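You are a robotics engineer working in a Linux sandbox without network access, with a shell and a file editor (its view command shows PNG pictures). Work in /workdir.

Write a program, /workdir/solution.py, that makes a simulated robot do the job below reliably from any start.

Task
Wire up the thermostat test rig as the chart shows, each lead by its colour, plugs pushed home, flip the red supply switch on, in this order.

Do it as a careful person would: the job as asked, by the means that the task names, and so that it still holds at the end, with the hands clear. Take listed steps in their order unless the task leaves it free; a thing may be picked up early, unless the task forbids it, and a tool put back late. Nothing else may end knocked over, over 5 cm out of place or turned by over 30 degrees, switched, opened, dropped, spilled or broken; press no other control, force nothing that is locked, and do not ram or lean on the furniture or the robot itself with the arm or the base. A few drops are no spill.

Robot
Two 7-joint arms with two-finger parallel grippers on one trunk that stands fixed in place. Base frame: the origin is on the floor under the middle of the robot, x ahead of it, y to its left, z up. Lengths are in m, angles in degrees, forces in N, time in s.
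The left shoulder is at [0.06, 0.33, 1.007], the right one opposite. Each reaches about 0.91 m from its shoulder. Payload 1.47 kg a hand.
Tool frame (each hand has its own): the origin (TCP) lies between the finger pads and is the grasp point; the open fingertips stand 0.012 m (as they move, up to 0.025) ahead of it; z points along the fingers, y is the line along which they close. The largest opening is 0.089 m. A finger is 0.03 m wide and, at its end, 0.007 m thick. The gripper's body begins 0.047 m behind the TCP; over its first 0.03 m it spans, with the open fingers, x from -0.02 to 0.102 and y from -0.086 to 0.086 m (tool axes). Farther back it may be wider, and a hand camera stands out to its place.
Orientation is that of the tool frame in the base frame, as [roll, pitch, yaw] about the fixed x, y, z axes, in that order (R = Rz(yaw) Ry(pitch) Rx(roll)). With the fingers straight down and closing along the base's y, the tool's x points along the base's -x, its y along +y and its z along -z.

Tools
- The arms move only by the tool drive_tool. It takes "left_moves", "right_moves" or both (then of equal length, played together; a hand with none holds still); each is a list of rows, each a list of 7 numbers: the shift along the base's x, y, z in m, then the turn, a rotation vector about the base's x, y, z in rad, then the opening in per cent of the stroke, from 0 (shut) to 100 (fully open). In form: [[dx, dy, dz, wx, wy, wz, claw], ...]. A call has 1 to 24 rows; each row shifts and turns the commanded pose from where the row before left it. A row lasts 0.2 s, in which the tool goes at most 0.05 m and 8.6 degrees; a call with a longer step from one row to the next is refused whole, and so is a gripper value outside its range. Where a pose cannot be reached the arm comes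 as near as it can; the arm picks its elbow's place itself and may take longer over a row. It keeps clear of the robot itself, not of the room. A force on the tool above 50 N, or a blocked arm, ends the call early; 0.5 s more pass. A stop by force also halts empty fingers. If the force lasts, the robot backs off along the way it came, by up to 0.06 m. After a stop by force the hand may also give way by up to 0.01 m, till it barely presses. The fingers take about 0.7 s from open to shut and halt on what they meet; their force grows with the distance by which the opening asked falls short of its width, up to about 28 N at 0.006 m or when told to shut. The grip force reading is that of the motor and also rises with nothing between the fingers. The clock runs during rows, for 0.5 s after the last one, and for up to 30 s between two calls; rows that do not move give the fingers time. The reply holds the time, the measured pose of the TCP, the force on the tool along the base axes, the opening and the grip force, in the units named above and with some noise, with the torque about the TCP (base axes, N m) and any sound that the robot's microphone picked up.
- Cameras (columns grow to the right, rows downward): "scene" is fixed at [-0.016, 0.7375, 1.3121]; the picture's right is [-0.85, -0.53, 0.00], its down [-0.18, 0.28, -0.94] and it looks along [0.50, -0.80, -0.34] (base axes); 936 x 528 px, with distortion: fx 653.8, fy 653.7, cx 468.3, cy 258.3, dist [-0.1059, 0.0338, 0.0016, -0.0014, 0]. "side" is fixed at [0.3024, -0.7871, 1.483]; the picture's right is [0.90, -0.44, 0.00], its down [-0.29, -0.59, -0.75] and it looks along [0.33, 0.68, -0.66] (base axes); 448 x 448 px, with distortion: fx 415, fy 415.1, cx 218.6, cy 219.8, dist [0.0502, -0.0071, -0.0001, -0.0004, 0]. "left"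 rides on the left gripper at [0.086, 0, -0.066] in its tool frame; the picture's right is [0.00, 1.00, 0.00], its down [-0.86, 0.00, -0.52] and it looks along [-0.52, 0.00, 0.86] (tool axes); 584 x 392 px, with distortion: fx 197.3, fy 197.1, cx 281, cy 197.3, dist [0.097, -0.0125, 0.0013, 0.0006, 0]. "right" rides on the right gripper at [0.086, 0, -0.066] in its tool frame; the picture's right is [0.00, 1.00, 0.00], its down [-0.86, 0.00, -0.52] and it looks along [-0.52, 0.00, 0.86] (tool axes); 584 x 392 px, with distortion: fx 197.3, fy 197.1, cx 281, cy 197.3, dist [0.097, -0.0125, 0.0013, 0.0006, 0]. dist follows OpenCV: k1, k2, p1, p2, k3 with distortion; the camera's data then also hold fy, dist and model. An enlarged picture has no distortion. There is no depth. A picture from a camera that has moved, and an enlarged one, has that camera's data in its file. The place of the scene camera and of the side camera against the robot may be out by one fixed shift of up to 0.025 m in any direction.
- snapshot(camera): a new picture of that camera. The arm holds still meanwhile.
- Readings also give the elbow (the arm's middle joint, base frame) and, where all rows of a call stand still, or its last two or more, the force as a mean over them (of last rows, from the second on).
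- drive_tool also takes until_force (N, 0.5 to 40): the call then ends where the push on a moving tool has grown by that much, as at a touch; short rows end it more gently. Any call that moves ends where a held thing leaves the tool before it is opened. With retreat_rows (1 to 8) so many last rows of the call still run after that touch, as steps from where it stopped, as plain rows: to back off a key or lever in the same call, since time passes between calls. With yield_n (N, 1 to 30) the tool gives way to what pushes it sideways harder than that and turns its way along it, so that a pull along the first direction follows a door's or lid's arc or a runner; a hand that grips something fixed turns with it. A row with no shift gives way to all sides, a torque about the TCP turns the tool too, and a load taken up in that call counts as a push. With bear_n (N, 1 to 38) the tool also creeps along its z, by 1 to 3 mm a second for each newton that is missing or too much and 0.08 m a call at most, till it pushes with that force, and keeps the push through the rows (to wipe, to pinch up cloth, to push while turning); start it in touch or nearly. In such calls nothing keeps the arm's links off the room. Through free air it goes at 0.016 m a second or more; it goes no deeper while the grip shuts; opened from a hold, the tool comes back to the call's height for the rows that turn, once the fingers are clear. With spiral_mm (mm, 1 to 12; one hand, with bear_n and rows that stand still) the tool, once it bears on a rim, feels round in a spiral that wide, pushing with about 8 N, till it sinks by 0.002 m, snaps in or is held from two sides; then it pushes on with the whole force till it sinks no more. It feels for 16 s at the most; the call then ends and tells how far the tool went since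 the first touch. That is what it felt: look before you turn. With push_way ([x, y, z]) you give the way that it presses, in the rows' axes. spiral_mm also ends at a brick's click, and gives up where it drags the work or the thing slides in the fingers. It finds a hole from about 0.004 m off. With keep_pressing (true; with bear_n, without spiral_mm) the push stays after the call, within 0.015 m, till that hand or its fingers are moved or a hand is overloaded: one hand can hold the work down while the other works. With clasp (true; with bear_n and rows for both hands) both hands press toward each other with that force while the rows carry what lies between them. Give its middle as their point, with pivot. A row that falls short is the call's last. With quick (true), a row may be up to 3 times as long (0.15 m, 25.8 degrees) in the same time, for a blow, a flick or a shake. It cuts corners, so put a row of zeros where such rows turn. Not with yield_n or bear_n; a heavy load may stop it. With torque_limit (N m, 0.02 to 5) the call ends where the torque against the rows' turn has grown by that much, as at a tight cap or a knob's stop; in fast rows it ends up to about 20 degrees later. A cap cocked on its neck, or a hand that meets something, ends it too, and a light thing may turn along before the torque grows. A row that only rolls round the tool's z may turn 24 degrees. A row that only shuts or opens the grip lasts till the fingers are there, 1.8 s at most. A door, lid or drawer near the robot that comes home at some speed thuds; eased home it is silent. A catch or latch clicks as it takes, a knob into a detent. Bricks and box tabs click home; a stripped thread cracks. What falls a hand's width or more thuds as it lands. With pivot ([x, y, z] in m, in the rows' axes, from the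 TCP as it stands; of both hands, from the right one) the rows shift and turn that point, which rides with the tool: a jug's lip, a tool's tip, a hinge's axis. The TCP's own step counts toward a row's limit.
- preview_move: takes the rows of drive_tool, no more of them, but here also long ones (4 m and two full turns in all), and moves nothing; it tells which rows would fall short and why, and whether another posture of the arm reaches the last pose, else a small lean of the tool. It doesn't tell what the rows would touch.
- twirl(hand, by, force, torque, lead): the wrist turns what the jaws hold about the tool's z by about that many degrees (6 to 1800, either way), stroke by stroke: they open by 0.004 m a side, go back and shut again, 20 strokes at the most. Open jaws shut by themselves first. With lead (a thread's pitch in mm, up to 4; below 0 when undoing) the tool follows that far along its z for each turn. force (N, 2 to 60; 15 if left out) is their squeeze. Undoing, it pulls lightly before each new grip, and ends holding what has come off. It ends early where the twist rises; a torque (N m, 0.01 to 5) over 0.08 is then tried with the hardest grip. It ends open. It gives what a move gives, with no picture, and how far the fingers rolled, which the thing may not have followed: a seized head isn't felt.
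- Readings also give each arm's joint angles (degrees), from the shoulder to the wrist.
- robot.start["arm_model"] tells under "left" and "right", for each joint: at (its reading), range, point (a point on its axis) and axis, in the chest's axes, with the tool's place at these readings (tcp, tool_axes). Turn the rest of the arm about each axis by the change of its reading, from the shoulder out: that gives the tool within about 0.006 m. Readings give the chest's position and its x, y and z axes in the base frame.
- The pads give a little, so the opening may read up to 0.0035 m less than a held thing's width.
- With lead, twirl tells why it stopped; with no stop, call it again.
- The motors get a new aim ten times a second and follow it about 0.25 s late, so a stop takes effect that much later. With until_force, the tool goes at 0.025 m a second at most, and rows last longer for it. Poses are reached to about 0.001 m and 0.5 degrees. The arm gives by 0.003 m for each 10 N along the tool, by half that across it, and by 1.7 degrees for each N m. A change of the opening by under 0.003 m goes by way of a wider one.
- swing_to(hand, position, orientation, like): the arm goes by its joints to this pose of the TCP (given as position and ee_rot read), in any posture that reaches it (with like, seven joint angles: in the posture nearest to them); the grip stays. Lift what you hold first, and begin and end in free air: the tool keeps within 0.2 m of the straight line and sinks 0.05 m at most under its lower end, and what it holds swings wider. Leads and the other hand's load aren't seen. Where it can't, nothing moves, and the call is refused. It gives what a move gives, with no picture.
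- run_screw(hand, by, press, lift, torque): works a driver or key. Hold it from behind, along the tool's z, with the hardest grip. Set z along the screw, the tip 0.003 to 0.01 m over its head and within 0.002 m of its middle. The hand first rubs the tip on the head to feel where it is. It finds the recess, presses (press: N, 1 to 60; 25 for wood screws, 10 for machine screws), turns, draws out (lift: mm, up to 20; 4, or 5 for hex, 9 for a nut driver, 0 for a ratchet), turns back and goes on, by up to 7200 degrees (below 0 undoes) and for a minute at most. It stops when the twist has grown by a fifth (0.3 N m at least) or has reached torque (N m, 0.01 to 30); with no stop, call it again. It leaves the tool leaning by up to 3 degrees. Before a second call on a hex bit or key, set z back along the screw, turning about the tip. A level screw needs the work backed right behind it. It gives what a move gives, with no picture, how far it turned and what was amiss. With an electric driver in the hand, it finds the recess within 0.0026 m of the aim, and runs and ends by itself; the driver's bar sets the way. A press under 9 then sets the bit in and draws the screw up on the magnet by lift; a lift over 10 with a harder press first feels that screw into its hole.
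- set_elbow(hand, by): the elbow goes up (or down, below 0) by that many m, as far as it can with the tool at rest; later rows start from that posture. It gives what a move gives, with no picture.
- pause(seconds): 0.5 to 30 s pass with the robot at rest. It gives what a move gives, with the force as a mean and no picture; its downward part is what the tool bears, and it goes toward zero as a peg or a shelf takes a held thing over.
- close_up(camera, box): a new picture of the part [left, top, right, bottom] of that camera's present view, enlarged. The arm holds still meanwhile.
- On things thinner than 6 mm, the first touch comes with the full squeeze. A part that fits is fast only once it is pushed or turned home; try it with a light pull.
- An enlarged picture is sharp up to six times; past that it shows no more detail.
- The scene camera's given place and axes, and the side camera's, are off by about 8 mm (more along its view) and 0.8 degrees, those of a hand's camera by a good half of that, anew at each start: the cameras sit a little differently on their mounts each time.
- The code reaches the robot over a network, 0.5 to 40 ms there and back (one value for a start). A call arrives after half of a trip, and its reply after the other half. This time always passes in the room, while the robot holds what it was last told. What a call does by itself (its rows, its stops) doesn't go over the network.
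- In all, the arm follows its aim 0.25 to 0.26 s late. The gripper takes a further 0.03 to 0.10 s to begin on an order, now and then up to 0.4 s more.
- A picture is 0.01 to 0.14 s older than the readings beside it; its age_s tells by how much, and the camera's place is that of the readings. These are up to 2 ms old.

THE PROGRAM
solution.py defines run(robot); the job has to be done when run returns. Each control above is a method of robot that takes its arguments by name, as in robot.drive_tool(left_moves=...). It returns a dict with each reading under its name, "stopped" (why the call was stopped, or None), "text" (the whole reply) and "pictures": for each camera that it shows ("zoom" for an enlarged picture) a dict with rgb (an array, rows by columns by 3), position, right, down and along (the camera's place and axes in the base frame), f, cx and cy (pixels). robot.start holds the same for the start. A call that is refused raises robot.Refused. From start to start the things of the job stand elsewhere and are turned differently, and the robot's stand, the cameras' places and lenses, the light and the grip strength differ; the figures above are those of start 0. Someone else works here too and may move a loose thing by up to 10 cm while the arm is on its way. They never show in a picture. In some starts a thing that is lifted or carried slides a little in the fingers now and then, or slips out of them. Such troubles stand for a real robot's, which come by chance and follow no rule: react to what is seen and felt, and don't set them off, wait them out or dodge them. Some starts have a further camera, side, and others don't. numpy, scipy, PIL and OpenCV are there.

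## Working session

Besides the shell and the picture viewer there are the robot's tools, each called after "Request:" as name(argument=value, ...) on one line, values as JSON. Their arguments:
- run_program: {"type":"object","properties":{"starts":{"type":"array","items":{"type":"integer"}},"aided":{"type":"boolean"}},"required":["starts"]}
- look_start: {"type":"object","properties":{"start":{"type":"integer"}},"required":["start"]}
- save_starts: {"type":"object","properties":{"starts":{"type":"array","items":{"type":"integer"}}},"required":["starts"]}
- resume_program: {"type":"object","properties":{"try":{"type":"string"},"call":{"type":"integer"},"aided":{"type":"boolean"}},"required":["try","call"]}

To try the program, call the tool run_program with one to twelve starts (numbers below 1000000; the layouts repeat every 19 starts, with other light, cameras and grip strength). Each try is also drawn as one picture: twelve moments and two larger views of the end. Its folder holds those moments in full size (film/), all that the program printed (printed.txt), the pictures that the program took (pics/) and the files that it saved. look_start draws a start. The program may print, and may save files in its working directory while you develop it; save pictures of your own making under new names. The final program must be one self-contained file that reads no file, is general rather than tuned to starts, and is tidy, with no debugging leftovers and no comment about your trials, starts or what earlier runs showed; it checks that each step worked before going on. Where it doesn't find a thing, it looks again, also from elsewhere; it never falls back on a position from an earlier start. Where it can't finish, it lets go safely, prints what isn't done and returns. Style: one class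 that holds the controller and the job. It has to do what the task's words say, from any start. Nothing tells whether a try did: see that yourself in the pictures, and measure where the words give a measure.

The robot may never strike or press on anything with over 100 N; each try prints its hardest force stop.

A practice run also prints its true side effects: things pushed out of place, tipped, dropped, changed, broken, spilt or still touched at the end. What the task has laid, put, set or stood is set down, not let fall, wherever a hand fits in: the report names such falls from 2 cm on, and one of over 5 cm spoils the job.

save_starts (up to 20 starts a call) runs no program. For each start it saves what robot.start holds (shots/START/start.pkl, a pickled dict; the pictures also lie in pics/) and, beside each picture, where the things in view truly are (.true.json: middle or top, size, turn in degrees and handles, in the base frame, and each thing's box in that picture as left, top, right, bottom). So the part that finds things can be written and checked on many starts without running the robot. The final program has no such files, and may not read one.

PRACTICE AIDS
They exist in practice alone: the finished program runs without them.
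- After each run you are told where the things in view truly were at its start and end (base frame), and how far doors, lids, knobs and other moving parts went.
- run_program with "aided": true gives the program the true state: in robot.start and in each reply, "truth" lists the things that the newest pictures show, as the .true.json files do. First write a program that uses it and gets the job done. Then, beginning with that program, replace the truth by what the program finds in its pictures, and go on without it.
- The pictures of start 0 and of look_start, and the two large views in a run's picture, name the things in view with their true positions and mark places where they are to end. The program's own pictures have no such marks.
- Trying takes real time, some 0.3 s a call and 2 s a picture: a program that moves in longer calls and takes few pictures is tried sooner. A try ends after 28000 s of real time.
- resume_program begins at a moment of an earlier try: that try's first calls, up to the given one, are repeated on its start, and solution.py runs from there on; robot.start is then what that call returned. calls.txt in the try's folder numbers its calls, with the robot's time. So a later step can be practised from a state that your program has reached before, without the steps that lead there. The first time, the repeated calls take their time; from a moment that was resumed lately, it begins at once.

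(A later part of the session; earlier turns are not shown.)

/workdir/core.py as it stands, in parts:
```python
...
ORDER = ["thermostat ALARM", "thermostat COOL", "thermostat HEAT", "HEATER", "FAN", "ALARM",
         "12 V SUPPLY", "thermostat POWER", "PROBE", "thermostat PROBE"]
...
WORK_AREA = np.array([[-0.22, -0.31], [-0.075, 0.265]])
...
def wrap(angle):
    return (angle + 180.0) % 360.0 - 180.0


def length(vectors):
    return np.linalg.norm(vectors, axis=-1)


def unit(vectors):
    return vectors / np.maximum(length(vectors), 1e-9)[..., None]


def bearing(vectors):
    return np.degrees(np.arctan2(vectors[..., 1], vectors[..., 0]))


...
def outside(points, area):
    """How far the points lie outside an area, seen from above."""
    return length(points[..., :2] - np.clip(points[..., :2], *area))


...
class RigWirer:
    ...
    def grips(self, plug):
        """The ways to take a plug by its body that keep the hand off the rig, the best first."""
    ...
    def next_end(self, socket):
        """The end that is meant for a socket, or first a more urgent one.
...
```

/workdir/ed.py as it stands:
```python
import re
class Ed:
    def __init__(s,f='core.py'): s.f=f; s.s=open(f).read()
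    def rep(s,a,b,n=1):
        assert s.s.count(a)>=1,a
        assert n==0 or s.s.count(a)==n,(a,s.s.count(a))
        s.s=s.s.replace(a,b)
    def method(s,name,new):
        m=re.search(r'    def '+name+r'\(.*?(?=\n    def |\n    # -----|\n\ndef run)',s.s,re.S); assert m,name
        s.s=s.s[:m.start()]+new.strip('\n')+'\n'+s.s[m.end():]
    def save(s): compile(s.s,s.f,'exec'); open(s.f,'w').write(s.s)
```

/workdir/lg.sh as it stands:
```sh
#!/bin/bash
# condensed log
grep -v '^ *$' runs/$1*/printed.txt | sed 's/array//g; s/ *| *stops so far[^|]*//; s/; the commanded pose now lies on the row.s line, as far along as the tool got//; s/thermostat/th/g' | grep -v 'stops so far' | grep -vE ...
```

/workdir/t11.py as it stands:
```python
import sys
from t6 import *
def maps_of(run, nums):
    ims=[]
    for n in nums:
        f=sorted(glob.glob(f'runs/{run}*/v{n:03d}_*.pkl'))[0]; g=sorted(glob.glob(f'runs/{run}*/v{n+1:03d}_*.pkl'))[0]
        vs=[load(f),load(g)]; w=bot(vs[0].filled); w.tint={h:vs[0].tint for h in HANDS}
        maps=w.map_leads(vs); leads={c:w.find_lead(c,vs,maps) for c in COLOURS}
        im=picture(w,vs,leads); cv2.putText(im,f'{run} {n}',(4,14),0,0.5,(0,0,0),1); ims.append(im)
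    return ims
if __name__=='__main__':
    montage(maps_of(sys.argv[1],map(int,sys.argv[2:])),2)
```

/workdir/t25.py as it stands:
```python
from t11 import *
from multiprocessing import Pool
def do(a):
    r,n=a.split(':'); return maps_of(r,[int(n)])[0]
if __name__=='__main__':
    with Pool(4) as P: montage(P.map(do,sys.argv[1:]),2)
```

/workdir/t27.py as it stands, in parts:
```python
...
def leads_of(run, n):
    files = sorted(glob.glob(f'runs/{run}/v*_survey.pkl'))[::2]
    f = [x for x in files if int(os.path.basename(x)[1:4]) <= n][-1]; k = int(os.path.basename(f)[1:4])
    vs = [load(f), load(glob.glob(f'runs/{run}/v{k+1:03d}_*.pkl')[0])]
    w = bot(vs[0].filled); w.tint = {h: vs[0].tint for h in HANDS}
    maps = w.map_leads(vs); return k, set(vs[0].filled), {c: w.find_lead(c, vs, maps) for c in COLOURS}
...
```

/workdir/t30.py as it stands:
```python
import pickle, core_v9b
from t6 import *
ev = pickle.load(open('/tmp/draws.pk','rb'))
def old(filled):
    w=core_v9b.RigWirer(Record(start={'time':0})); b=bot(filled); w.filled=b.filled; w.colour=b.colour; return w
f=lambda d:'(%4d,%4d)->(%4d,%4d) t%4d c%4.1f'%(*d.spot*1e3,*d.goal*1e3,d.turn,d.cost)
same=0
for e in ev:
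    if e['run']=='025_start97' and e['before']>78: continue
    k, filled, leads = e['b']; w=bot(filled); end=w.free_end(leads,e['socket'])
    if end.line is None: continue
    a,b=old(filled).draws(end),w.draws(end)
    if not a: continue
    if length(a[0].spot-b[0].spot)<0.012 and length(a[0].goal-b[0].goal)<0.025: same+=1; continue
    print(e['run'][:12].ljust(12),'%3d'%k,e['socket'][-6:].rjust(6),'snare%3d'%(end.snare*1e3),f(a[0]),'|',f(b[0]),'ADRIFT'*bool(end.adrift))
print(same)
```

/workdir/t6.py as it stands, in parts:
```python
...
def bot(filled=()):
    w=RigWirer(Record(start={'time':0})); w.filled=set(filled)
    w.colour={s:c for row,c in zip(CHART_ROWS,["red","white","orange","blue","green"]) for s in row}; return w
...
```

```bash
cd /workdir; cat > /tmp/e.py <<'EOF'
from ed import Ed
e=Ed()
e.method('dragged', '''
    def dragged(self, chain, targets):
        """Where the first point of a chain ends up when its last point is drawn straight to each target."""
        links = length(np.diff(chain, axis=0))
        chains = np.repeat(chain[None], len(targets), axis=0)
        for share in np.linspace(0, 1, 17)[1:]:
            chains[:, -1] = chain[-1] + share * (targets - chain[-1])
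            for i in reversed(range(len(links))):
                chains[:, i] = chains[:, i + 1] + links[i] * unit(chains[:, i] - chains[:, i + 1])
        return chains[:, 0]

    def overshoot(self, plugs, goals, ways):
        """How far plugs dragged to goals may end outside the work area, if their stiff cables leave the fingers so."""
        swung = plugs + 0.05 * (ways - unit(plugs - goals))
        return np.maximum(outside(plugs, WORK_AREA), outside(swung, WORK_AREA))
''')
e.rep('''            middles = bearing(unit(line[-1] - goals) + unit(goals - line[i - 20]))
            plugs = self.dragged(line[i % 10:i + 1:10], goals, middles)
''','''            middles = unit(unit(line[-1] - goals) + unit(goals - line[i - 20]))
            plugs = self.dragged(line[i % 10:i + 1:10], goals)
''')
e.rep('''                    + 6.0 * in_way + 3.0 * length(pulls) + 100 * outside(plugs, WORK_AREA) + 30 * astray * (end.snare > 0)
                    + 80 * np.maximum(end.snare + 0.04 - length(plugs - line[0]), 0) + 6.0 * slack[usable] * end.tied)
            if not end.tied:
                cost += 100 * outside(self.dragged(line[i::10][::-1], goals, middles + 180), WORK_AREA)
''','''                    + 6.0 * in_way + 3.0 * length(pulls) + 100 * self.overshoot(plugs, goals, -middles)
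                    + 30 * astray * (end.snare > 0) + 80 * np.maximum(end.snare + 0.04 - length(plugs - line[0]), 0))
            if end.tied:
                cost += 6.0 * slack[usable]
            else:
                cost += 100 * self.overshoot(self.dragged(line[i::10][::-1], goals), goals, middles)
''')
e.rep("turn=wrap(middles[cost.argmin()] - heading)))","turn=wrap(bearing(middles[cost.argmin()]) - heading)))")
e.save()
EOF
PYTHONPATH=. python3 /tmp/e.py && python3 t30.py
```

```text
025_start104  60  PROBE snare 90 (-237, -76)->(-183,-250) t -78 c 0.5 | (-235, -37)->(-111,-191) t -12 c 0.6 
025_start147  67  POWER snare  0 (-247, 191)->(-220, 265) t -51 c 7.5 | (-169, 215)->(-111, 146) t  60 c10.2 
025_start81   73  PROBE snare  0 (-199, 152)->(-220, 185) t -30 c 0.5 | (-195, 162)->(-183, 205) t -43 c 1.3 
025_start85   60  PROBE snare 90 (-235,-116)->(-220,-290) t  89 c 0.5 | (-237, -96)->(-165,-270) t -72 c 0.6 
025_start92   60  PROBE snare160 (-178, -25)->(-165, 245) t -44 c 5.6 | (-178, -25)->(-147, 265) t -50 c 5.7 
025_start97   74  PROBE snare 32 (-187, -64)->(-220, 205) t -19 c 3.9 | (-187, -64)->(-165, 225) t -32 c 4.8 
027_start104  76  PROBE snare 88 (-227,-120)->(-201,-270) t -79 c 0.5 | (-227,-120)->(-165,-270) t -64 c 0.5 
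027_start116  88  PROBE snare 76 (-154,-110)->(-220, 165) t -21 c 7.9 | (-125,  -4)->(-147, 126) t -35 c 8.3 
027_start128  40    FAN snare  0 ( -38,-307)->(-165,-310) t -10 c 1.0 | ( -38,-307)->(-165,-250) t -22 c 1.1 
027_start147  54  ALARM snare  0 (-221, -98)->(-129,  46) t -59 c 1.9 | (-231,-116)->( -75,-171) t -28 c 4.2 
028_start114  35    FAN snare  0 ( -35,-298)->(-147,-310) t  -2 c 0.7 | ( -35,-298)->(-201,-250) t -17 c 1.1 
028_start114  56    FAN snare  0 (-173,-128)->(-220, 106) t -78 c 4.9 | (-176,-118)->(-220, -32) t -43 c 6.3 
028_start39   39 HEATER snare  0 ( -35,-244)->(-129,-270) t   7 c 0.8 | ( -45,-227)->(-147,-270) t   2 c 0.8 
028_start51   28    FAN snare  0 ( -36,-270)->(-129,-310) t   7 c 0.7 | ( -54,-246)->(-220,-250) t -18 c 0.9 
030_start106  32    FAN snare  0 ( -44,-271)->(-201,-310) t  -5 c 0.8 | ( -71,-241)->(-147,-270) t -10 c 1.3 
030_start133  41 HEATER snare 44 (-212, -12)->(-147,  66) t -41 c 0.7 | (-181,  12)->( -75,  86) t -41 c 0.7 
030_start166  61    FAN snare  0 (-206,-133)->(-220, -32) t -28 c 0.8 | (-215,-151)->(-129,-151) t -28 c 1.1 
030_start185  52    FAN snare  0 (-217,-152)->(-220, -32) t -38 c 0.9 | (-220,-172)->(-129,-151) t -41 c 1.1 
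030_start55   82  PROBE snare  0 (-208, 147)->(-220, 205) t -46 c 0.6 | (-184,  72)->(-201, 106) t -54 c 1.4 
030_start94   76  PROBE snare 32 (-204,  99)->(-201,  27) t   8 c 0.2 | (-232,-172)->(-183,-250) t -43 c 0.3 
031_start154  94  PROBE snare 40 (-158, -61)->(-220, 205) t -40 c 4.9 | (-158, -61)->(-183, 225) t -49 c 5.1 
031_start176  76    FAN snare  0 (-196, -98)->(-220,   7) t -47 c 4.0 | (-196, -98)->(-220, -72) t -28 c 4.4 
031_start176 117  PROBE snare 82 (-229,  -8)->(-220,-270) t -16 c 0.8 | (-229,  -8)->(-165,-270) t  -5 c 1.0 ADRIFT
031_start204  44    FAN snare  0 (-218,-154)->(-220, -32) t -38 c 0.9 | (-222,-174)->(-129,-151) t -41 c 1.3 
128
```

```bash
cd /workdir; cp core.py core_v10.py; cat mk.py; python3 mk.py 031_start176 121
```

```text
# mk.py RUN VIEWNUM [code]: solution.py that resumes after that picture
import sys, glob, pickle, os, numpy as np
from show import load
run,n=sys.argv[1],int(sys.argv[2]); d=glob.glob(f'runs/{run}')[0]
v=load(glob.glob(f'{d}/v{n:03d}_*.pkl')[0])
if os.path.exists(d+'/cal.pk'): rig,m,_=pickle.load(open(d+'/cal.pk','rb')); c=dict(rig=rig,**m)
else: c=pickle.load(open('cal009.pkl','rb'))[run]
R={k:x.tolist() for k,x in c.items()}; R['filled']=sorted(v.filled); R['code']=sys.argv[3] if len(sys.argv)>3 else ''
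open('solution.py','w').write(open('core.py').read()+open('devtail.py').read()+f'\nRESUME = {R!r}\n')
pics=[l for l in open(d+'/calls.txt') if 'snapshot' in l or 'close_up' in l]; print(pics[n-1][:100],R['filled'])
641 1044.1 s close_up
 ['12 V SUPPLY', 'ALARM', 'FAN', 'HEATER', 'thermostat ALARM', 'thermostat COOL', 'thermostat HEAT', 'thermostat POWER']
```

Request:
resume_program(try="031_start176", call=641)

```text
start 176: the program ran to its end; ended at 1738 s after 477 calls; force stops 0; side effects: none; picture: runs/032_start176/film.png
truly, at the start (base frame, m): red lead middle [0.51, -0.099, 0.744]; red plug middle [0.546, 0.117, 0.746], turned 86.0 degrees; red plug middle [0.486, -0.314, 0.747], turned 99.0 degrees; white lead middle [0.355, -0.109, 0.744]; white plug middle [0.371, 0.112, 0.746], turned -2.0 degrees; white plug middle [0.361, -0.33, 0.746], turned 159.0 degrees; orange lead middle [0.364, -0.114, 0.743]; orange plug middle [0.33, 0.1, 0.746], turned 126.0 degrees; orange plug middle [0.41, -0.328, 0.746], turned 132.0 degrees; blue lead middle [0.459, -0.205, 0.743]; blue plug middle [0.385, -0.002, 0.746], turned 119.0 degrees; blue plug middle [0.487, -0.422, 0.746], turned 115.0 degrees; green lead middle [0.489, -0.129, 0.743]; green plug middle [0.442, 0.085, 0.746], turned 125.0 degrees; green plug middle [0.54, -0.343, 0.746], turned 74.0 degrees; red supply switch middle [0.609, 0.078, 0.825], turned to -12.0 degrees (shut -12.0, open 12.0)
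truly, at the end (base frame, m): red lead middle [0.455, -0.002, 0.762]; red plug middle [0.565, 0.078, 0.786], turned -161.0 degrees; red plug middle [0.565, -0.079, 0.786], turned 90.0 degrees; white lead middle [0.467, -0.026, 0.761]; white plug middle [0.567, -0.013, 0.786], turned 49.0 degrees; white plug middle [0.567, -0.112, 0.786], turned 32.0 degrees; orange lead middle [0.472, -0.173, 0.765]; orange plug middle [0.565, -0.145, 0.786], turned -130.0 degrees; orange plug middle [0.565, -0.282, 0.785], turned -7.0 degrees; blue lead middle [0.465, -0.268, 0.764]; blue plug middle [0.565, -0.178, 0.786], turned 97.0 degrees; blue plug middle [0.565, -0.365, 0.786], turned -3.0 degrees; green lead middle [0.477, -0.31, 0.762]; green plug middle [0.565, -0.211, 0.786], turned -162.0 degrees; green plug middle [0.565, -0.442, 0.786], turned 60.0 degrees; red supply switch middle [0.611, 0.078, 0.825], turned to 12.0 degrees (shut -12.0, open 12.0)
truly, parts that move: red supply switch turns from -12 (shut) to 12 (open) degrees: -12 at the start, -12 to 12 on the way, 12 at the end
                                                                                                                                                                                                                                                                                                                                                                                                                                                                                                                                                                                                                                                                                                                                                                                                                                                                                                                                                                                                                                                                                                                                                                                                                                                                                                                                            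                                                                                                                                                                                                                                                                                                                                                                                                                                                                                                                                                                                                                                                                                                                                                                                                                                                                                                                                                                                                                                                                                                                                                                               
RESULT home 10 switch True tries [0, 0, 0, 3, 1, 1, 1, 4, 1, 1] pics 91
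```

```bash
cd /workdir; ./lg.sh 032_start176 'mouth|chart|check_hold|closed True|push |FORCE|cable shift|stops so|rig \[|shed|plan|_exam|grips|out of reach|lower' 190 | head -90; ls runs/032_start176 | grep survey | awk 'NR%2' | tr '\n' ' '
```

```text
     v003_seating red at [-16.8 223.   -0. ] shift [-1.8  0.  -0. ] turn [ 1.3  0.  -0.1] rise -0.0 sup 0.08 0.35
[1044.7 s] there is no plug in 12 V SUPPLY
     v004_seating green at [ -15. -297.    0.] shift [0. 0. 0.] turn [0. 0. 0.] rise 0.0 sup 0.00 0.00
[1052.7 s] there is no plug in ALARM
     v005_seating blue at [ -15. -220.    0.] shift [0. 0. 0.] turn [0. 0. 0.] rise 0.0 sup 0.00 0.00
[1055.4 s] there is no plug in FAN
     v006_seating orange at [ -16.9 -137.    -0. ] shift [-1.9  0.  -0. ] turn [ 0.3 -0.  -0. ] rise 0.0 sup 0.04 0.18
[1058.1 s] there is no plug in HEATER
     v007_seating red at [-15.  66.   0.] shift [0. 0. 0.] turn [0. 0. 0.] rise 0.0 sup 0.00 0.00
[1061.5 s] there is no plug in th POWER
  survey v006 t=1061.5 try 0: r L450 (-124,-174,-94) (-88,232,30); o L414 (-127,-345,-137); g L426 (-59,-349,-41); b L426 (-97,-364,-67); w L444 (-191,71,95) (-89,-274,-124)
    end for PROBE snare 0.0 [] plug (([-191.4,   71.2]), 1.36, 0.9)
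[1072.5 s] taking the white plug for PROBE with the left hand
     v011_seating white at [-15.  132.4  -0. ] shift [ 0.   0.4 -0. ] turn [-2.3  0.  -0.5] rise -0.0 sup 1.00 1.00
[1113.1 s] the white plug is home in PROBE
  survey v012 t=1119.8 try 0: r L450 (-88,232,28) (-123,-174,-100); o L420 (-119,-351,-119); g L432 (-59,-349,-41); b L420 (-97,-364,-67); w L438 (-105,-240,-76)
    end for HEATER snare 0.0 [] plug (([-118.7, -350.5]), 1.01, 0.89)
[1119.8 s] taking the orange plug for HEATER with the right hand
[1135.5 s] something lies under the fingers
    closed False width 0.0176 off [0.4 0.2 5.4] [ 0.1 -0.   0. ] F [-0.6, 0.5, -0.1] grip 0.1
  survey v016 t=1141.6 try 1: r L444 (-88,231,28) (-124,-174,-98); o L414 (-119,-351,-113); g L414 (-59,-350,-42); b L414 (-96,-371,-73); w L432 (-104,-240,-82)
    end for HEATER snare 0.0 [] plug (([-119.1, -350.9]), 1.04, 0.93)
    draws 22 [(([ -95.9, -275.5]), 90, ([-220. , -171.2]), -3, 4.1), (([ -96.9, -285.5]), 85, ([-220. , -250.5]), 16, 5.7)]
[1141.6 s] drawing the orange lead into the open with the right hand
  survey v020 t=1185.5 try 2: r L450 (-88,232,29) (-124,-174,-94); o L450 (-224,-252,-99); g L432 (-59,-350,-38); b L432 (-94,-364,-67); w L456 (-171,-185,-58)
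    end for HEATER snare 0.0 [] plug (([-224.3, -252.4]), 1.38, 1.0)
[1185.5 s] taking the orange plug for HEATER with the right hand
     v025_seating orange at [ -15.3 -137.1   -0. ] shift [-0.3 -0.1 -0. ] turn [-0.5  0.1  0.3] rise -0.1 sup 1.00 1.00
[1229.5 s] the orange plug is home in HEATER
  survey v026 t=1233.8 try 0: r L450 (-88,232,29) (-124,-174,-93); o L438 ; g L426 (-59,-350,-40); b L420 (-94,-364,-68); w L450 (-188,-187,-93)
    end for FAN snare 0.0 [] plug (([ -94.5, -364. ]), 1.33, 0.92)
[1233.8 s] taking the blue plug for FAN with the right hand
     v031_seating blue at [ -14.7 -220.    -0. ] shift [ 0.3 -0.  -0. ] turn [-0.2  0.1  0.4] rise -0.1 sup 1.00 1.00
[1275.0 s] the blue plug is home in FAN
  survey v032 t=1281.8 try 0: r L450 (-88,232,29) (-124,-174,-94); o L438 ; g L426 (-59,-350,-40); b L426 ; w L450 (-188,-188,-92)
    end for ALARM snare 0.0 [] plug (([ -58.6, -350. ]), 1.39, 0.93)
[1281.8 s] taking the green plug for ALARM with the right hand
     v037_seating green at [ -15.1 -297.2   -0. ] shift [-0.1 -0.2 -0. ] turn [-0.6  0.1  0.3] rise -0.1 sup 0.99 0.94
[1321.5 s] the green plug is home in ALARM
  survey v038 t=1329.9 try 0: r L444 (-88,232,31) (-124,-176,-90); o L438 ; g L432 ; b L426 ; w L444 (-188,-188,-91)
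    end for 12 V SUPPLY snare 0.0 [] plug (([-88. , 232.1]), 1.39, 0.92)
[1329.9 s] taking the red plug for 12 V SUPPLY with the left hand
     v043_seating red at [-14.8 223.   -0. ] shift [ 0.2  0.  -0. ] turn [0.9 0.1 0.2] rise -0.1 sup 1.00 1.00
[1365.2 s] the red plug is home in 12 V SUPPLY
  survey v044 t=1371.8 try 0: r L450 (-128,-164,-90); o L438 ; g L432 ; b L426 ; w L450 (-188,-188,-92)
    end for th POWER snare 0.16 [] plug (([-127.9, -163.9]), 1.35, 0.93)
    draws 11 [(([-104.9,   47.6]), 100, ([-183.8,  245.2]), -51, 1.4), (([-102.6,   37.7]), 97, ([-183.8,  245.2]), -48, 1.4)]
[1378.8 s] drawing the red lead into the open with the left hand
[1401.7 s] the lead is caught
  survey v048 t=1424.7 try 1: r L432 (-142,-29,-54); o L420 ; g L420 ; b L408 ; w L426 (-203,-72,-112)
    end for th POWER snare 0.038 [] plug (([-142.5,  -28.7]), 1.34, 0.97)
    draws 18 [(([-230.9,   63.5]), 107, ([-129.4,  146. ]), -58, 1.9), (([-209.2,  138.9]), 66, ([-75. , 106.4]), -27, 2.0)]
[1431.5 s] drawing the red lead into the open with the left hand
  survey v052 t=1469.3 try 2: r L450 (-157,-53,-84); o L450 ; g L444 ; b L438 ; w L438 (-199,-69,-110)
    end for th POWER snare 0.068 [] plug (([-157.3,  -53.4]), 1.38, 1.0)
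    draws 14 [(([-156. ,  116.6]), 84, ([-220. ,  225.3]), -29, 4.9), (([-158.3,  106.8]), 76, ([-220. ,  225.3]), -23, 5.9)]
[1476.8 s] drawing the red lead into the open with the left hand
     v058_seating blue at [ -14.6 -220.    -0. ] shift [ 0.4 -0.  -0. ] turn [0.3 0.  0.3] rise -0.0 sup 1.00 1.00
     v059_seating orange at [-16.    0.3  -0. ] shift [-1.   0.3 -0. ] turn [ 0.7  0.1 -0.4] rise -0.1 sup 1.00 1.00
  survey v058 t=1526.8 try 3: r L444 (-172,62,-35); o L444 ; g L444 ; b L432 ; w L426 (-188,-52,-104)
    end for th POWER snare 0.0 [] plug (([-172.1,   61.6]), 1.38, 0.99)
[1526.8 s] taking the red plug for th POWER with the right hand
     v063_seating red at [-14.2  66.    0. ] shift [ 0.8 -0.   0. ] turn [-1.6  0.  -0.1] rise -0.0 sup 1.00 1.00
[1566.5 s] the red plug is home in th POWER
  survey v064 t=1571.1 try 0: r L432 ; o L438 ; g L438 ; b L426 ; w L426 (-188,-54,-102)
    end for th PROBE snare 0.0 [] plug (([-188.2,  -53.8]), 1.27, 0.76)
[1571.1 s] taking the white plug for th PROBE with the right hand
     v069_seating white at [-14.8  33.1   0. ] shift [0.2 0.1 0. ] turn [ 3.8 -0.   1.1] rise 0.0 sup 1.00 1.00
[1618.3 s] the white plug is home in th PROBE
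     v070_seating red at [-14.6 223.1  -0. ] shift [ 0.4  0.1 -0. ] turn [0.7 0.1 0.1] rise -0.1 sup 1.00 1.00
     v071_seating white at [-15.1 132.5  -0. ] shift [-0.1  0.5 -0. ] turn [-2.1  0.  -1.2] rise -0.0 sup 1.00 1.00
     v072_seating red at [-14.5  66.1  -0. ] shift [ 0.5  0.1 -0. ] turn [-0.7  0.   0.1] rise -0.0 sup 1.00 1.00
     v073_seating white at [-14.8  33.    0. ] shift [ 0.2 -0.   0. ] turn [-0.3  0.   0.4] rise -0.1 sup 1.00 1.00
     v074_seating orange at [-16.2   0.4  -0. ] shift [-1.2  0.4 -0. ] turn [-0.   0.1 -0.6] rise -0.1 sup 1.00 1.00
[1643.3 s] pressing the plug in th HEAT home
     v075_seating orange at [-14.6   0.   -0. ] shift [ 0.4  0.  -0. ] turn [0.7 0.1 0.2] rise -0.1 sup 1.00 1.00
     v076_seating blue at [-14.4 -33.   -0. ] shift [ 0.6 -0.  -0. ] turn [-1.4  0.1  0.1] rise -0.1 sup 1.00 1.00
     v077_seating green at [-14.4 -65.8  -0. ] shift [ 0.6  0.2 -0. ] turn [-0.8  0.1 -0.3] rise -0.1 sup 1.00 1.00
     v078_seating orange at [ -15.1 -136.7   -0. ] shift [-0.1  0.3 -0. ] turn [-1.4  0.1 -0.5] rise -0.1 sup 1.00 1.00
     v079_seating blue at [ -14.6 -220.    -0. ] shift [ 0.4 -0.  -0. ] turn [0.1 0.1 0.3] rise -0.1 sup 1.00 1.00
     v080_seating green at [ -15.1 -297.2   -0. ] shift [-0.1 -0.2 -0. ] turn [0.3 0.1 0.2] rise -0.1 sup 1.00 1.00
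     v081_seating red at [-14.9 222.8  -0. ] shift [ 0.1 -0.2 -0. ] turn [0.9 0.  0.1] rise -0.0 sup 1.00 1.00
     v082_seating white at [-15.2 132.4  -0. ] shift [-0.2  0.4 -0. ] turn [-2.   0.  -1.1] rise -0.0 sup 1.00 1.00
     v083_seating red at [-14.2  66.    0. ] shift [ 0.8 -0.   0. ] turn [2.4 0.  0.4] rise -0.0 sup 1.00 1.00
     v084_seating white at [-14.8  32.8  -0. ] shift [ 0.2 -0.2 -0. ] turn [3.3 0.  1.3] rise -0.0 sup 1.00 1.00
     v085_seating orange at [-14.5   0.1  -0. ] shift [ 0.5  0.1 -0. ] turn [1.4 0.1 0.3] rise -0.1 sup 1.00 1.00
     v086_seating blue at [-14.8 -32.9  -0. ] shift [ 0.2  0.1 -0. ] turn [-0.7  0.1  0.3] rise -0.1 sup 1.00 1.00
     v087_seating green at [-14.8 -66.1  -0. ] shift [ 0.2 -0.1 -0. ] turn [-0.3  0.1 -0.2] rise -0.1 sup 1.00 1.00
     v088_seating orange at [ -15.1 -136.8   -0. ] shift [-0.1  0.2 -0. ] turn [-0.3  0.1 -0.4] rise -0.1 sup 1.00 1.00
     v089_seating blue at [ -14.7 -220.    -0. ] shift [ 0.3 -0.  -0. ] turn [0.7 0.1 0.3] rise -0.1 sup 1.00 1.00
v001_survey.pkl v012_survey.pkl v016_survey.pkl v020_survey.pkl v026_survey.pkl v032_survey.pkl v038_survey.pkl v044_survey.pkl v048_survey.pkl v052_survey.pkl v056_survey.pkl v064_survey.pkl 
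```

```bash
cd /workdir; python3 - <<'EOF'
from t27 import *
for n in (80,85,91,107,111,117,121):
    k,filled,leads=leads_of('031_start176',n); w=bot(filled); w.survey=lambda *a:leads
    s=[s for s in ORDER if s not in filled][0]; e=w.next_end(s)
    print(n,s,'->',e.socket,e.adrift,e.snare,e.plug and (e.plug.centre*1e3).round(), e.plug and min([round(g.hindrance,2) for g in w.grips(e.plug)],default=None))
EOF
python3 mk.py 031_start176 15 "
e = d.free_end(d.survey('right', 0), 'thermostat PROBE')
hand, grip = d.plan(e.plug, d.grips(e.plug), np.array([-0.1, -0.1, LYING_Z]), 0.0)
held = d.take(hand, e.plug, grip); p = d.pose(hand)
goal = d.holding_pose(held, np.array([-0.287, -0.10, LYING_Z + 0.02]), -175.0)
d.lead_along(hand, raised(p, 0.02), goal); d.lower(hand)
"
```

```text
80 FAN -> FAN False 0.0 None None
85 FAN -> PROBE True 0.0 [-206.  268.  -40.] 0.0
91 ALARM -> ALARM False 0.0 [ -66. -345.  -40.] 0.0
107 thermostat POWER -> thermostat POWER False 0.186 [-145. -160.  -40.] 0.25
111 thermostat POWER -> PROBE True 0.03 [-206.  271.  -40.] 0.0
117 PROBE -> PROBE True 0.082 [-206.  271.  -40.] 0.0
121 PROBE -> thermostat PROBE True 0.0 [-179.  -17.  -40.] 0.0
63 70.8 s close_up
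 []
```

Request:
resume_program(try="031_start176", call=63)

```text
start 176: the program ran to its end; ended at 1637 s after 957 calls; force stops 0; side effects: rig white a on the floor; rig white b on the floor; picture: runs/033_start176/film.png
truly, at the start (base frame, m): red lead middle [0.51, -0.099, 0.744]; red plug middle [0.546, 0.117, 0.746], turned 86.0 degrees; red plug middle [0.486, -0.314, 0.747], turned 99.0 degrees; white lead middle [0.355, -0.109, 0.744]; white plug middle [0.371, 0.112, 0.746], turned -2.0 degrees; white plug middle [0.361, -0.33, 0.746], turned 159.0 degrees; orange lead middle [0.364, -0.114, 0.743]; orange plug middle [0.33, 0.1, 0.746], turned 126.0 degrees; orange plug middle [0.41, -0.328, 0.746], turned 132.0 degrees; blue lead middle [0.459, -0.205, 0.743]; blue plug middle [0.385, -0.002, 0.746], turned 119.0 degrees; blue plug middle [0.487, -0.422, 0.746], turned 115.0 degrees; green lead middle [0.489, -0.129, 0.743]; green plug middle [0.442, 0.085, 0.746], turned 125.0 degrees; green plug middle [0.54, -0.343, 0.746], turned 74.0 degrees; red supply switch middle [0.609, 0.078, 0.825], turned to -12.0 degrees (shut -12.0, open 12.0)
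truly, at the end (base frame, m): red lead middle [0.467, 0.025, 0.761]; red plug middle [0.565, 0.078, 0.786], turned -92.0 degrees; red plug middle [0.565, -0.079, 0.785], turned -69.0 degrees; white lead middle [0.278, 0.288, 0.003]; white plug middle [0.319, 0.081, 0.006], turned -67.0 degrees; white plug middle [0.32, 0.502, 0.006], turned -108.0 degrees; orange lead middle [0.467, -0.229, 0.776]; orange plug middle [0.565, -0.145, 0.786], turned -124.0 degrees; orange plug middle [0.565, -0.282, 0.785], turned 5.0 degrees; blue lead middle [0.49, -0.239, 0.76]; blue plug middle [0.565, -0.178, 0.787], turned -23.0 degrees; blue plug middle [0.565, -0.364, 0.786], turned -91.0 degrees; green lead middle [0.481, -0.299, 0.77]; green plug middle [0.565, -0.21, 0.786], turned -138.0 degrees; green plug middle [0.565, -0.441, 0.786], turned 89.0 degrees; red supply switch middle [0.609, 0.078, 0.825], turned to -12.0 degrees (shut -12.0, open 12.0)
truly, parts that move: red supply switch turns from -12 (shut) to 12 (open) degrees: -12 at the start, -12 to -12 on the way, -12 at the end
                                                                                                                                                                                                                                                                                                                                                                                                                                                                                                                                                                                                                                                                                                                                                                                                                                                                                                                                                                                                                                                                                                                                                                                                                                                                                                                                             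                                                                                                                                                                                                                                                                                                                                                                                                                                                                                                                                                                                                                                                                                                                                                                                                                                                                                                                                                                                                                                                                                                                                                                          
RESULT home 8 switch False tries [1, 1, 10, 1, 1, 6, 1, 2, 16, 16] pics 216
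```

```bash
cd /workdir; cmp core.py core_v10.py; ./lg.sh 033_start176 'mouth|chart|check_hold|_seating|closed True|push |FORCE|cable shift|stops so|rig \[|plan|_exam|grips|out of reach' 190 | head -70; ls runs/033_start176 | grep survey | awk 'NR%2' | head -24| tr '\n' ' '
```

```text
  survey v001 t=78.8 try 0: r L450 (-33,262,79) (-93,-168,-76); o L444 (-249,245,81) (-169,-182,-81); g L444 (-137,231,96) (-39,-198,-77); b L444 (-92,-277,-81) (-193,143,117); w L450 (-217,
    lower from [-281.3  -98.4    1.3] w 0.0122 F [-0.5, -0.4, -0.3]
      >> 112.3 let_go heard: thud
      >> 113.0 travel heard: thud
  survey v005 t=122.3 try 0: r L450 (-33,262,77) (-93,-168,-75); o L438 (-169,-183,-81) (-276,223,-85); g L444 (-137,230,95) (-39,-198,-75); b L444 (-92,-277,-80) (-193,143,115); w L444 (-21
    end for th PROBE snare 0.0 [] plug (([-21. , 290.3]), 0.98, 0.74)
[ 129.1 s] taking the white plug for th PROBE with the right hand
[ 137.6 s] the white plug does not lie as it seemed to
  survey v009 t=150.8 try 0: r L444 (-93,-168,-75) (-33,262,77); o L438 (-169,-182,-81) (-276,222,-85); g L444 (-137,230,94) (-39,-198,-75); b L444 (-92,-277,-80) (-194,143,115); w L444 (-21
    end for th PROBE snare 0.0 [] plug (([-21.5, 290.1]), 1.01, 0.77)
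[ 150.8 s] sliding the white plug away from the rig with the left hand
  survey v013 t=189.6 try 0: r L444 (-93,-168,-74) (-61,261,94); o L444 (-169,-182,-81) (-276,224,-86); g L444 (-137,230,94) (-39,-198,-75); b L444 (-92,-277,-80) (-193,143,115); w L0 
    end for th ALARM snare 0.0 [] plug (([-137. ,  230.2]), 1.4, 0.9)
[ 189.6 s] taking the green plug for th ALARM with the left hand
[ 235.9 s] the green plug is home in th ALARM
  survey v019 t=239.9 try 0: r L444 (-62,261,91) (-92,-175,-93); o L438 (-169,-183,-81) (-276,224,-85); g L402 (-13,-295,-91); b L444 (-92,-277,-80) (-194,143,115); w L0 
    end for ALARM snare 0.0 [] plug (([ -12.9, -294.6]), 0.92, 0.7)
    draws 5 [(([ -30. , -110.1]), 132, ([-147.5,  -91.9]), -46, 6.8), (([-45.8, -97.8]), 155, ([-147.5,  -91.9]), -65, 7.0)]
[ 246.6 s] drawing the green lead into the open with the right hand
[ 258.5 s] the fingers shut on 0.0 mm, which is not one cable
  survey v022 t=268.6 try 0: r L444 (-86,-181,-87) (-61,259,82); o L438 (-169,-183,-81) (-276,220,-85); g L408 (-13,-298,-89); b L444 (-92,-277,-80) (-194,143,115); w L0 
    end for ALARM snare 0.0 [] plug (([ -12.5, -298. ]), 0.96, 0.81)
[ 275.8 s] sliding the green plug away from the rig with the right hand
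  survey v026 t=307.4 try 0: r L444 (-61,258,82) (-86,-181,-86); o L438 (-169,-183,-81) (-276,221,-86); g L402 (-48,-301,-106); b L444 (-92,-277,-80) (-193,143,115); w L0 
    end for ALARM snare 0.0 [] plug (([ -48.3, -300.5]), 1.29, 0.84)
[ 313.0 s] taking the green plug for ALARM with the right hand
[ 327.6 s] laying the green plug down for a new grip
    lower from [ -65.6 -304.5   30.2] w 0.013 F [0.3, -0.6, -0.1]
  survey v030 t=357.7 try 0: r L444 (-101,-179,-96) (-62,259,82); o L432 (-169,-182,-81) (-276,221,-85); g L426 (-45,-335,-27); b L444 (-94,-278,-76) (-194,143,115); w L444 (-22,-338,4)
    end for th COOL snare 0.0 [] plug (([-193.7,  143. ]), 1.39, 0.88)
[ 357.7 s] taking the blue plug for th COOL with the left hand
[ 404.5 s] the blue plug is home in th COOL
  survey v036 t=409.1 try 0: r L450 (-62,255,81) (-101,-181,-88); o L438 (-169,-183,-81) (-276,222,-86); g L420 (-42,-353,-35); b L354 (-79,-285,-65); w L0 
    end for th HEAT snare 0.0 [] plug (([-276.4,  222.4]), 0.91, 0.65)
[ 416.0 s] taking the orange plug for th HEAT with the right hand
[ 455.9 s] the orange plug has slid in the fingers
[ 455.9 s] laying the orange plug down for a new grip
    lower from [-100.6   14.2   30.3] w 0.0124 F [0.7, -0.3, -0.5]
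  survey v041 t=476.3 try 1: r L444 (-102,-181,-93) (-61,255,83); o L438 (-180,-293,-87) (-94,22,-158); g L414 (-42,-352,-34); b L342 (-79,-285,-68); w L0 
    end for th HEAT snare 0.0 [] plug (([-94.3,  21.5]), 1.38, 1.0)
    draws 31 [(([-177.7, -199.3]), -98, ([-147.5, -210.9]), 6, 4.2), (([-179.6, -219.4]), -92, ([-147.5, -230.7]), 2, 4.2)]
[ 483.4 s] drawing the orange lead into the open with the right hand
    lower from [-147.3 -210.1   18.6] w 0.0033 F [-0.1, 0.9, -1.0]
    shed [-92. -14. -37.]
  survey v045 t=516.2 try 2: r L450 (-61,256,81) (-103,-180,-99); o L438 (-164,-300,-99) (-93,27,-151); g L426 (-43,-352,-35); b L348 (-78,-285,-64); w L0 
    end for th HEAT snare 0.0 [] plug (([-92.9,  27. ]), 1.4, 0.92)
    draws 31 [(([-34.6,  27.6]), -68, ([-147.5,  -52.2]), -44, 0.4), (([-31.6,  17.9]), -79, ([-165.6,  -52.2]), -35, 0.5)]
[ 524.2 s] drawing the orange lead into the open with the right hand
    lower from [-183.4 -250.7   18.5] w 0.0032 F [0.5, 0.6, -0.2]
    shed [-96.  -9.  39.]
  survey v051 t=565.9 try 3: r L450 (-61,256,82) (-103,-181,-91); o L444 (-190,-304,-93) (-98,26,-162); g L420 (-42,-353,-33); b L348 (-78,-286,-66); w L0 
    end for th HEAT snare 0.0 [] plug (([-97.7,  26.2]), 1.38, 0.93)
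    draws 33 [(([-170.4, -185.7]), -119, ([-147.5, -210.9]), 16, 3.7), (([-177.1, -204.6]), -103, ([-147.5, -230.7]), 3, 3.9)]
[ 575.1 s] drawing the orange lead into the open with the right hand
    lower from [-147.9 -210.1   18.9] w 0.003 F [-0.2, -0.3, -1.3]
    shed [-103.  -25.  -31.]
  survey v055 t=608.8 try 4: r L450 (-61,256,82) (-103,-181,-90); o L444 (-102,26,-174) (-192,-321,-107); g L420 (-42,-353,-33); b L348 (-78,-286,-65); w L0 
    end for th HEAT snare 0.0 [] plug (([-102.1,   26.2]), 1.39, 0.99)
    draws 33 [(([-145.2, -186.7]), -122, ([-183.8, -171.2]), -3, 3.1), (([-156.2, -203.7]), -117, ([-201.9, -191. ]), -6, 3.2)]
[ 617.0 s] drawing the orange lead into the open with the right hand
    lower from [-184.  -170.9   19. ] w 0.0033 F [0.7, 0.1, -0.2]
    shed [-125.  -10.   39.]
  survey v059 t=654.1 try 5: r L444 (-103,-180,-93) (-62,255,83); o L444 (-204,-311,-90) (-104,23,178); g L414 (-42,-353,-32); b L342 (-78,-286,-68); w L0 
    end for th HEAT snare 0.0 [] plug (([-104.4,   23.4]), 1.38, 1.0)
    draws 33 [(([-174. , -158.9]), -121, ([-147.5, -191. ]), 22, 2.4), (([-200.7, -211.9]), -97, ([-147.5, -230.7]), 8, 2.4)]
[ 661.1 s] drawing the orange lead into the open with the right hand
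    lower from [-146.3 -191.8   20.1] w 0.0034 F [-0.4, -0.6, 0.8]
    shed [-99. -29. -27.]
  survey v063 t=695.0 try 6: r L444 (-61,256,81) (-101,-181,-86); o L444 (-104,20,170) (-205,-341,-106); g L426 (-42,-352,-34); b L342 (-78,-286,-63); w L0 
    end for th HEAT snare 0.0 [] plug (([-103.7,   20.3]), 1.39, 0.95)
v001_survey.pkl v005_survey.pkl v009_survey.pkl v013_survey.pkl v019_survey.pkl v022_survey.pkl v026_survey.pkl v030_survey.pkl v036_survey.pkl v041_survey.pkl v045_survey.pkl v049_survey.pkl v055_survey.pkl v059_survey.pkl v063_survey.pkl v067_survey.pkl v073_survey.pkl v079_survey.pkl v085_survey.pkl v090_survey.pkl v093_survey.pkl v099_survey.pkl v105_survey.pkl v109_survey.pkl 
```

```bash
cd /workdir; ./lg.sh 033_start176 'mouth|chart|check_hold|_seating|push |FORCE|cable shift|stops so|rig \[|_exam|out of reach|shed|survey v|closed' 190 | sed -n '/455.9 s\] laying/,/home in th HEAT/p'; python3 t25.py 033_start176:41 033_start176:45 033_start176:49 033_start176:63 033_start176:67 033_start176:73
```

```text
[ 455.9 s] laying the orange plug down for a new grip
    lower from [-100.6   14.2   30.3] w 0.0124 F [0.7, -0.3, -0.5]
    end for th HEAT snare 0.0 [] plug (([-94.3,  21.5]), 1.38, 1.0)
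    grips 0 least hindrance None
    draws 31 [(([-177.7, -199.3]), -98, ([-147.5, -210.9]), 6, 4.2), (([-179.6, -219.4]), -92, ([-147.5, -230.7]), 2, 4.2)]
[ 483.4 s] drawing the orange lead into the open with the right hand
    lower from [-147.3 -210.1   18.6] w 0.0033 F [-0.1, 0.9, -1.0]
    end for th HEAT snare 0.0 [] plug (([-92.9,  27. ]), 1.4, 0.92)
    grips 2 least hindrance 0.0
    draws 31 [(([-34.6,  27.6]), -68, ([-147.5,  -52.2]), -44, 0.4), (([-31.6,  17.9]), -79, ([-165.6,  -52.2]), -35, 0.5)]
[ 524.2 s] drawing the orange lead into the open with the right hand
    lower from [-183.4 -250.7   18.5] w 0.0032 F [0.5, 0.6, -0.2]
    end for th HEAT snare 0.0 [] plug (([-97.7,  26.2]), 1.38, 0.93)
    grips 0 least hindrance None
    draws 33 [(([-170.4, -185.7]), -119, ([-147.5, -210.9]), 16, 3.7), (([-177.1, -204.6]), -103, ([-147.5, -230.7]), 3, 3.9)]
[ 575.1 s] drawing the orange lead into the open with the right hand
    lower from [-147.9 -210.1   18.9] w 0.003 F [-0.2, -0.3, -1.3]
    end for th HEAT snare 0.0 [] plug (([-102.1,   26.2]), 1.39, 0.99)
    grips 0 least hindrance None
    draws 33 [(([-145.2, -186.7]), -122, ([-183.8, -171.2]), -3, 3.1), (([-156.2, -203.7]), -117, ([-201.9, -191. ]), -6, 3.2)]
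[ 617.0 s] drawing the orange lead into the open with the right hand
    lower from [-184.  -170.9   19. ] w 0.0033 F [0.7, 0.1, -0.2]
    end for th HEAT snare 0.0 [] plug (([-104.4,   23.4]), 1.38, 1.0)
    grips 0 least hindrance None
    draws 33 [(([-174. , -158.9]), -121, ([-147.5, -191. ]), 22, 2.4), (([-200.7, -211.9]), -97, ([-147.5, -230.7]), 8, 2.4)]
[ 661.1 s] drawing the orange lead into the open with the right hand
    lower from [-146.3 -191.8   20.1] w 0.0034 F [-0.4, -0.6, 0.8]
    end for th HEAT snare 0.0 [] plug (([-103.7,   20.3]), 1.39, 0.95)
    grips 0 least hindrance None
    draws 33 [(([-160.6, -205. ]), -120, ([-201.9, -191. ]), -4, 3.4), (([-148.3, -177.5]), -109, ([-201.9, -171.2]), -14, 3.6)]
[ 704.0 s] drawing the orange lead into the open with the right hand
    lower from [-201.6 -190.4   19. ] w 0.0034 F [-0.9, 0.8, -0.4]
    end for th HEAT snare 0.0 [] plug (([-104.5,   16.5]), 1.36, 0.93)
    grips 0 least hindrance None
    draws 35 [(([-191.2, -177.5]), -120, ([-147.5, -210.9]), 25, 2.6), (([-217.8, -241.1]), -91, ([-183.8, -250.5]), 4, 2.8)]
[ 760.4 s] drawing the orange lead into the open with the right hand
    lower from [-148.1 -211.1   19.2] w 0.0028 F [-0.3, -0.2, -0.2]
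    end for HEATER snare 0.0 [] plug (([-215.5, -357.1]), 0.99, 0.96)
    grips 14 least hindrance 0.0
    plan to [ -40. -137.    0.] ('right', {'pitch': 5.0, 'gap': 0.023, 'lift': 0.001, 'lean': 0.0, 'nose': 0.004, 'hold': 0.694, 'hindrance': 0.05, 'firm': 1.0, 'cost': 0.17}, 'yaw', -117)
[ 794.9 s] taking the orange plug for HEATER with the right hand
[ 842.0 s] the orange plug is home in HEATER
    end for FAN snare 0.0 [] plug (([ -77.9, -285.4]), 1.38, 0.99)
    grips 14 least hindrance 0.0
    plan to [ -40. -220.    0.] ('right', {'pitch': 5.0, 'gap': 0.018, 'lift': 0.001, 'lean': 0.0, 'nose': 0.004, 'hold': 0.689, 'hindrance': 0.06, 'firm': 1.0, 'cost': 0.38}, 'yaw', -65)
[ 846.4 s] taking the blue plug for FAN with the right hand
[ 886.3 s] the blue plug is home in FAN
    end for ALARM snare 0.0 [] plug (([ -82.1, -359.1]), 0.96, 0.4)
    grips 14 least hindrance 0.0
    plan to [ -40. -297.    0.] ('right', {'pitch': 11.0, 'gap': 0.023, 'lift': 0.001, 'lean': 0.0, 'nose': 0.004, 'hold': 0.583, 'hindrance': 0.0, 'firm': 1.0, 'cost': 0.1}, 'yaw', -61)
[ 897.5 s] taking the green plug for ALARM with the right hand
[ 907.9 s] the green plug does not lie as it seemed to
    end for ALARM snare 0.0 [] plug (([ -81.6, -355.7]), 0.99, 0.38)
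    grips 14 least hindrance 0.0
    draws 18 [(([ -67.7, -177.2]), 121, ([-147.5, -151.4]), -28, 0.7), (([ -73.3, -168.9]), 128, ([-165.6, -151.4]), -34, 0.9)]
[ 917.0 s] drawing the green lead into the open with the right hand
[ 930.1 s] the fingers shut on 0.2 mm, which is not one cable
    end for ALARM snare 0.0 [] plug (([-100., -370.]), 1.27, 0.99)
    grips 14 least hindrance 0.0
    plan to [ -40. -297.    0.] ('right', {'pitch': 5.0, 'gap': 0.023, 'lift': 0.001, 'lean': 0.0, 'nose': 0.004, 'hold': 0.689, 'hindrance': 0.0, 'firm': 1.0, 'cost': 0.12}, 'yaw', -70)
[ 937.9 s] taking the green plug for ALARM with the right hand
[ 976.8 s] the green plug is home in ALARM
    end for 12 V SUPPLY snare 0.0 [] plug (([-61.6, 255.5]), 1.38, 0.89)
    grips 14 least hindrance 0.0
    plan to [-40. 223.   0.] ('left', {'pitch': 5.0, 'gap': 0.018, 'lift': 0.001, 'lean': -3.0, 'nose': 0.004, 'hold': 0.628, 'hindrance': 0.0, 'firm': 1.0, 'cost': 0.41}, 'yaw', 81)
[ 985.3 s] taking the red plug for 12 V SUPPLY with the left hand
[1029.4 s] the red plug is home in 12 V SUPPLY
    end for th POWER snare 0.118 [] plug (([-111.3, -168.3]), 1.13, 0.72)
    grips 14 least hindrance 6.5
    draws 14 [(([-84.,  12.]), 82, ([-147.5,  265. ]), -43, 2.7), (([-82.6,  21.9]), 91, ([-147.5,  265. ]), -52, 4.0)]
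[1042.5 s] drawing the red lead into the open with the left hand
    lower from [-147.6  263.8   20.2] w 0.003 F [-0.7, -0.1, 0.0]
    end for th POWER snare 0.0 [] plug (([-135.7,  102.5]), 1.28, 0.79)
    grips 14 least hindrance 0.45
    plan to [-40.  66.   0.] ('right', {'pitch': 11.0, 'gap': 0.018, 'lift': 0.001, 'lean': 0.0, 'nose': 0.004, 'hold': 0.55, 'hindrance': 0.873, 'firm': 1.0, 'cost': 1.373}, 'yaw', -46)
[1087.7 s] taking the red plug for th POWER with the right hand
[1128.5 s] the red plug is home in th POWER
    end for PROBE snare 0.0 [] plug None
[1136.3 s] the white plug for PROBE is not in sight
    end for PROBE snare 0.0 [] plug None
[1141.7 s] the white plug for PROBE is not in sight
    draws 0 []
    end for PROBE snare 0.0 [] plug None
[1148.6 s] the white plug for PROBE is not in sight
    end for PROBE snare 0.0 [] plug None
[1174.4 s] the white plug for PROBE is not in sight
    end for PROBE snare 0.0 [] plug None
[1181.4 s] the white plug for PROBE is not in sight
    draws 0 []
    end for PROBE snare 0.0 [] plug None
[1186.4 s] the white plug for PROBE is not in sight
    end for PROBE snare 0.0 [] plug None
[1192.7 s] the white plug for PROBE is not in sight
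    end for PROBE snare 0.0 [] plug None
[1218.4 s] the white plug for PROBE is not in sight
    end for th PROBE snare 0.0 [] plug None
[1228.0 s] the white plug for th PROBE is not in sight
    end for th PROBE snare 0.0 [] plug None
[1242.2 s] the white plug for th PROBE is not in sight
    end for th PROBE snare 0.0 [] plug None
[1250.6 s] the white plug for th PROBE is not in sight
    end for th PROBE snare 0.248 [] plug (([ -36.7, -338.3]), 0.77, 0.51)
    grips 5 least hindrance 0.0
    plan to [-45.  33.   0.] None
    plan to [-126.    50.   -39.9] ('right', {'pitch': 5.0, 'gap': 0.018, 'lift': 0.001, 'lean': -12.0, 'nose': 0.004, 'hold': 0.45, 'hindrance': 0.0, 'firm': 0.0, 'cost': 1.58}, 'yaw', -197
[1262.4 s] taking the white plug for th PROBE with the right hand
[1270.5 s] the white plug does not lie as it seemed to
    end for th PROBE snare 0.0 [] plug None
[1281.4 s] the white plug for th PROBE is not in sight
    end for th PROBE snare 0.0 [] plug None
[1295.6 s] the white plug for th PROBE is not in sight
    end for th HEAT snare 0.0 [] plug None
[1308.4 s] the orange plug for th HEAT is not in sight
    draws 21 [(([-114. ,   23.8]), -138, ([-201.9,  -32.4]), 47, 0.7), (([-121.1,   16.6]), -131, ([-201.9,  -52.2]), 46, 0.7)]
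[1308.4 s] drawing the orange lead into the open with the left hand
    lower from [-200.1  -32.    19.8] w 0.0024 F [-0.3, 0.2, -0.2]
    end for th HEAT snare 0.0 [] plug (([-188.1,   37.3]), 1.33, 1.0)
    grips 14 least hindrance 0.0
    plan to [-40.   0.   0.] ('right', {'pitch': 5.0, 'gap': 0.023, 'lift': 0.001, 'lean': 0.0, 'nose': 0.004, 'hold': 0.678, 'hindrance': 0.0, 'firm': 1.0, 'cost': 0.12}, 'yaw', -42)
[1353.2 s] taking the orange plug for th HEAT with the right hand
[1387.9 s] the orange plug is home in th HEAT
```

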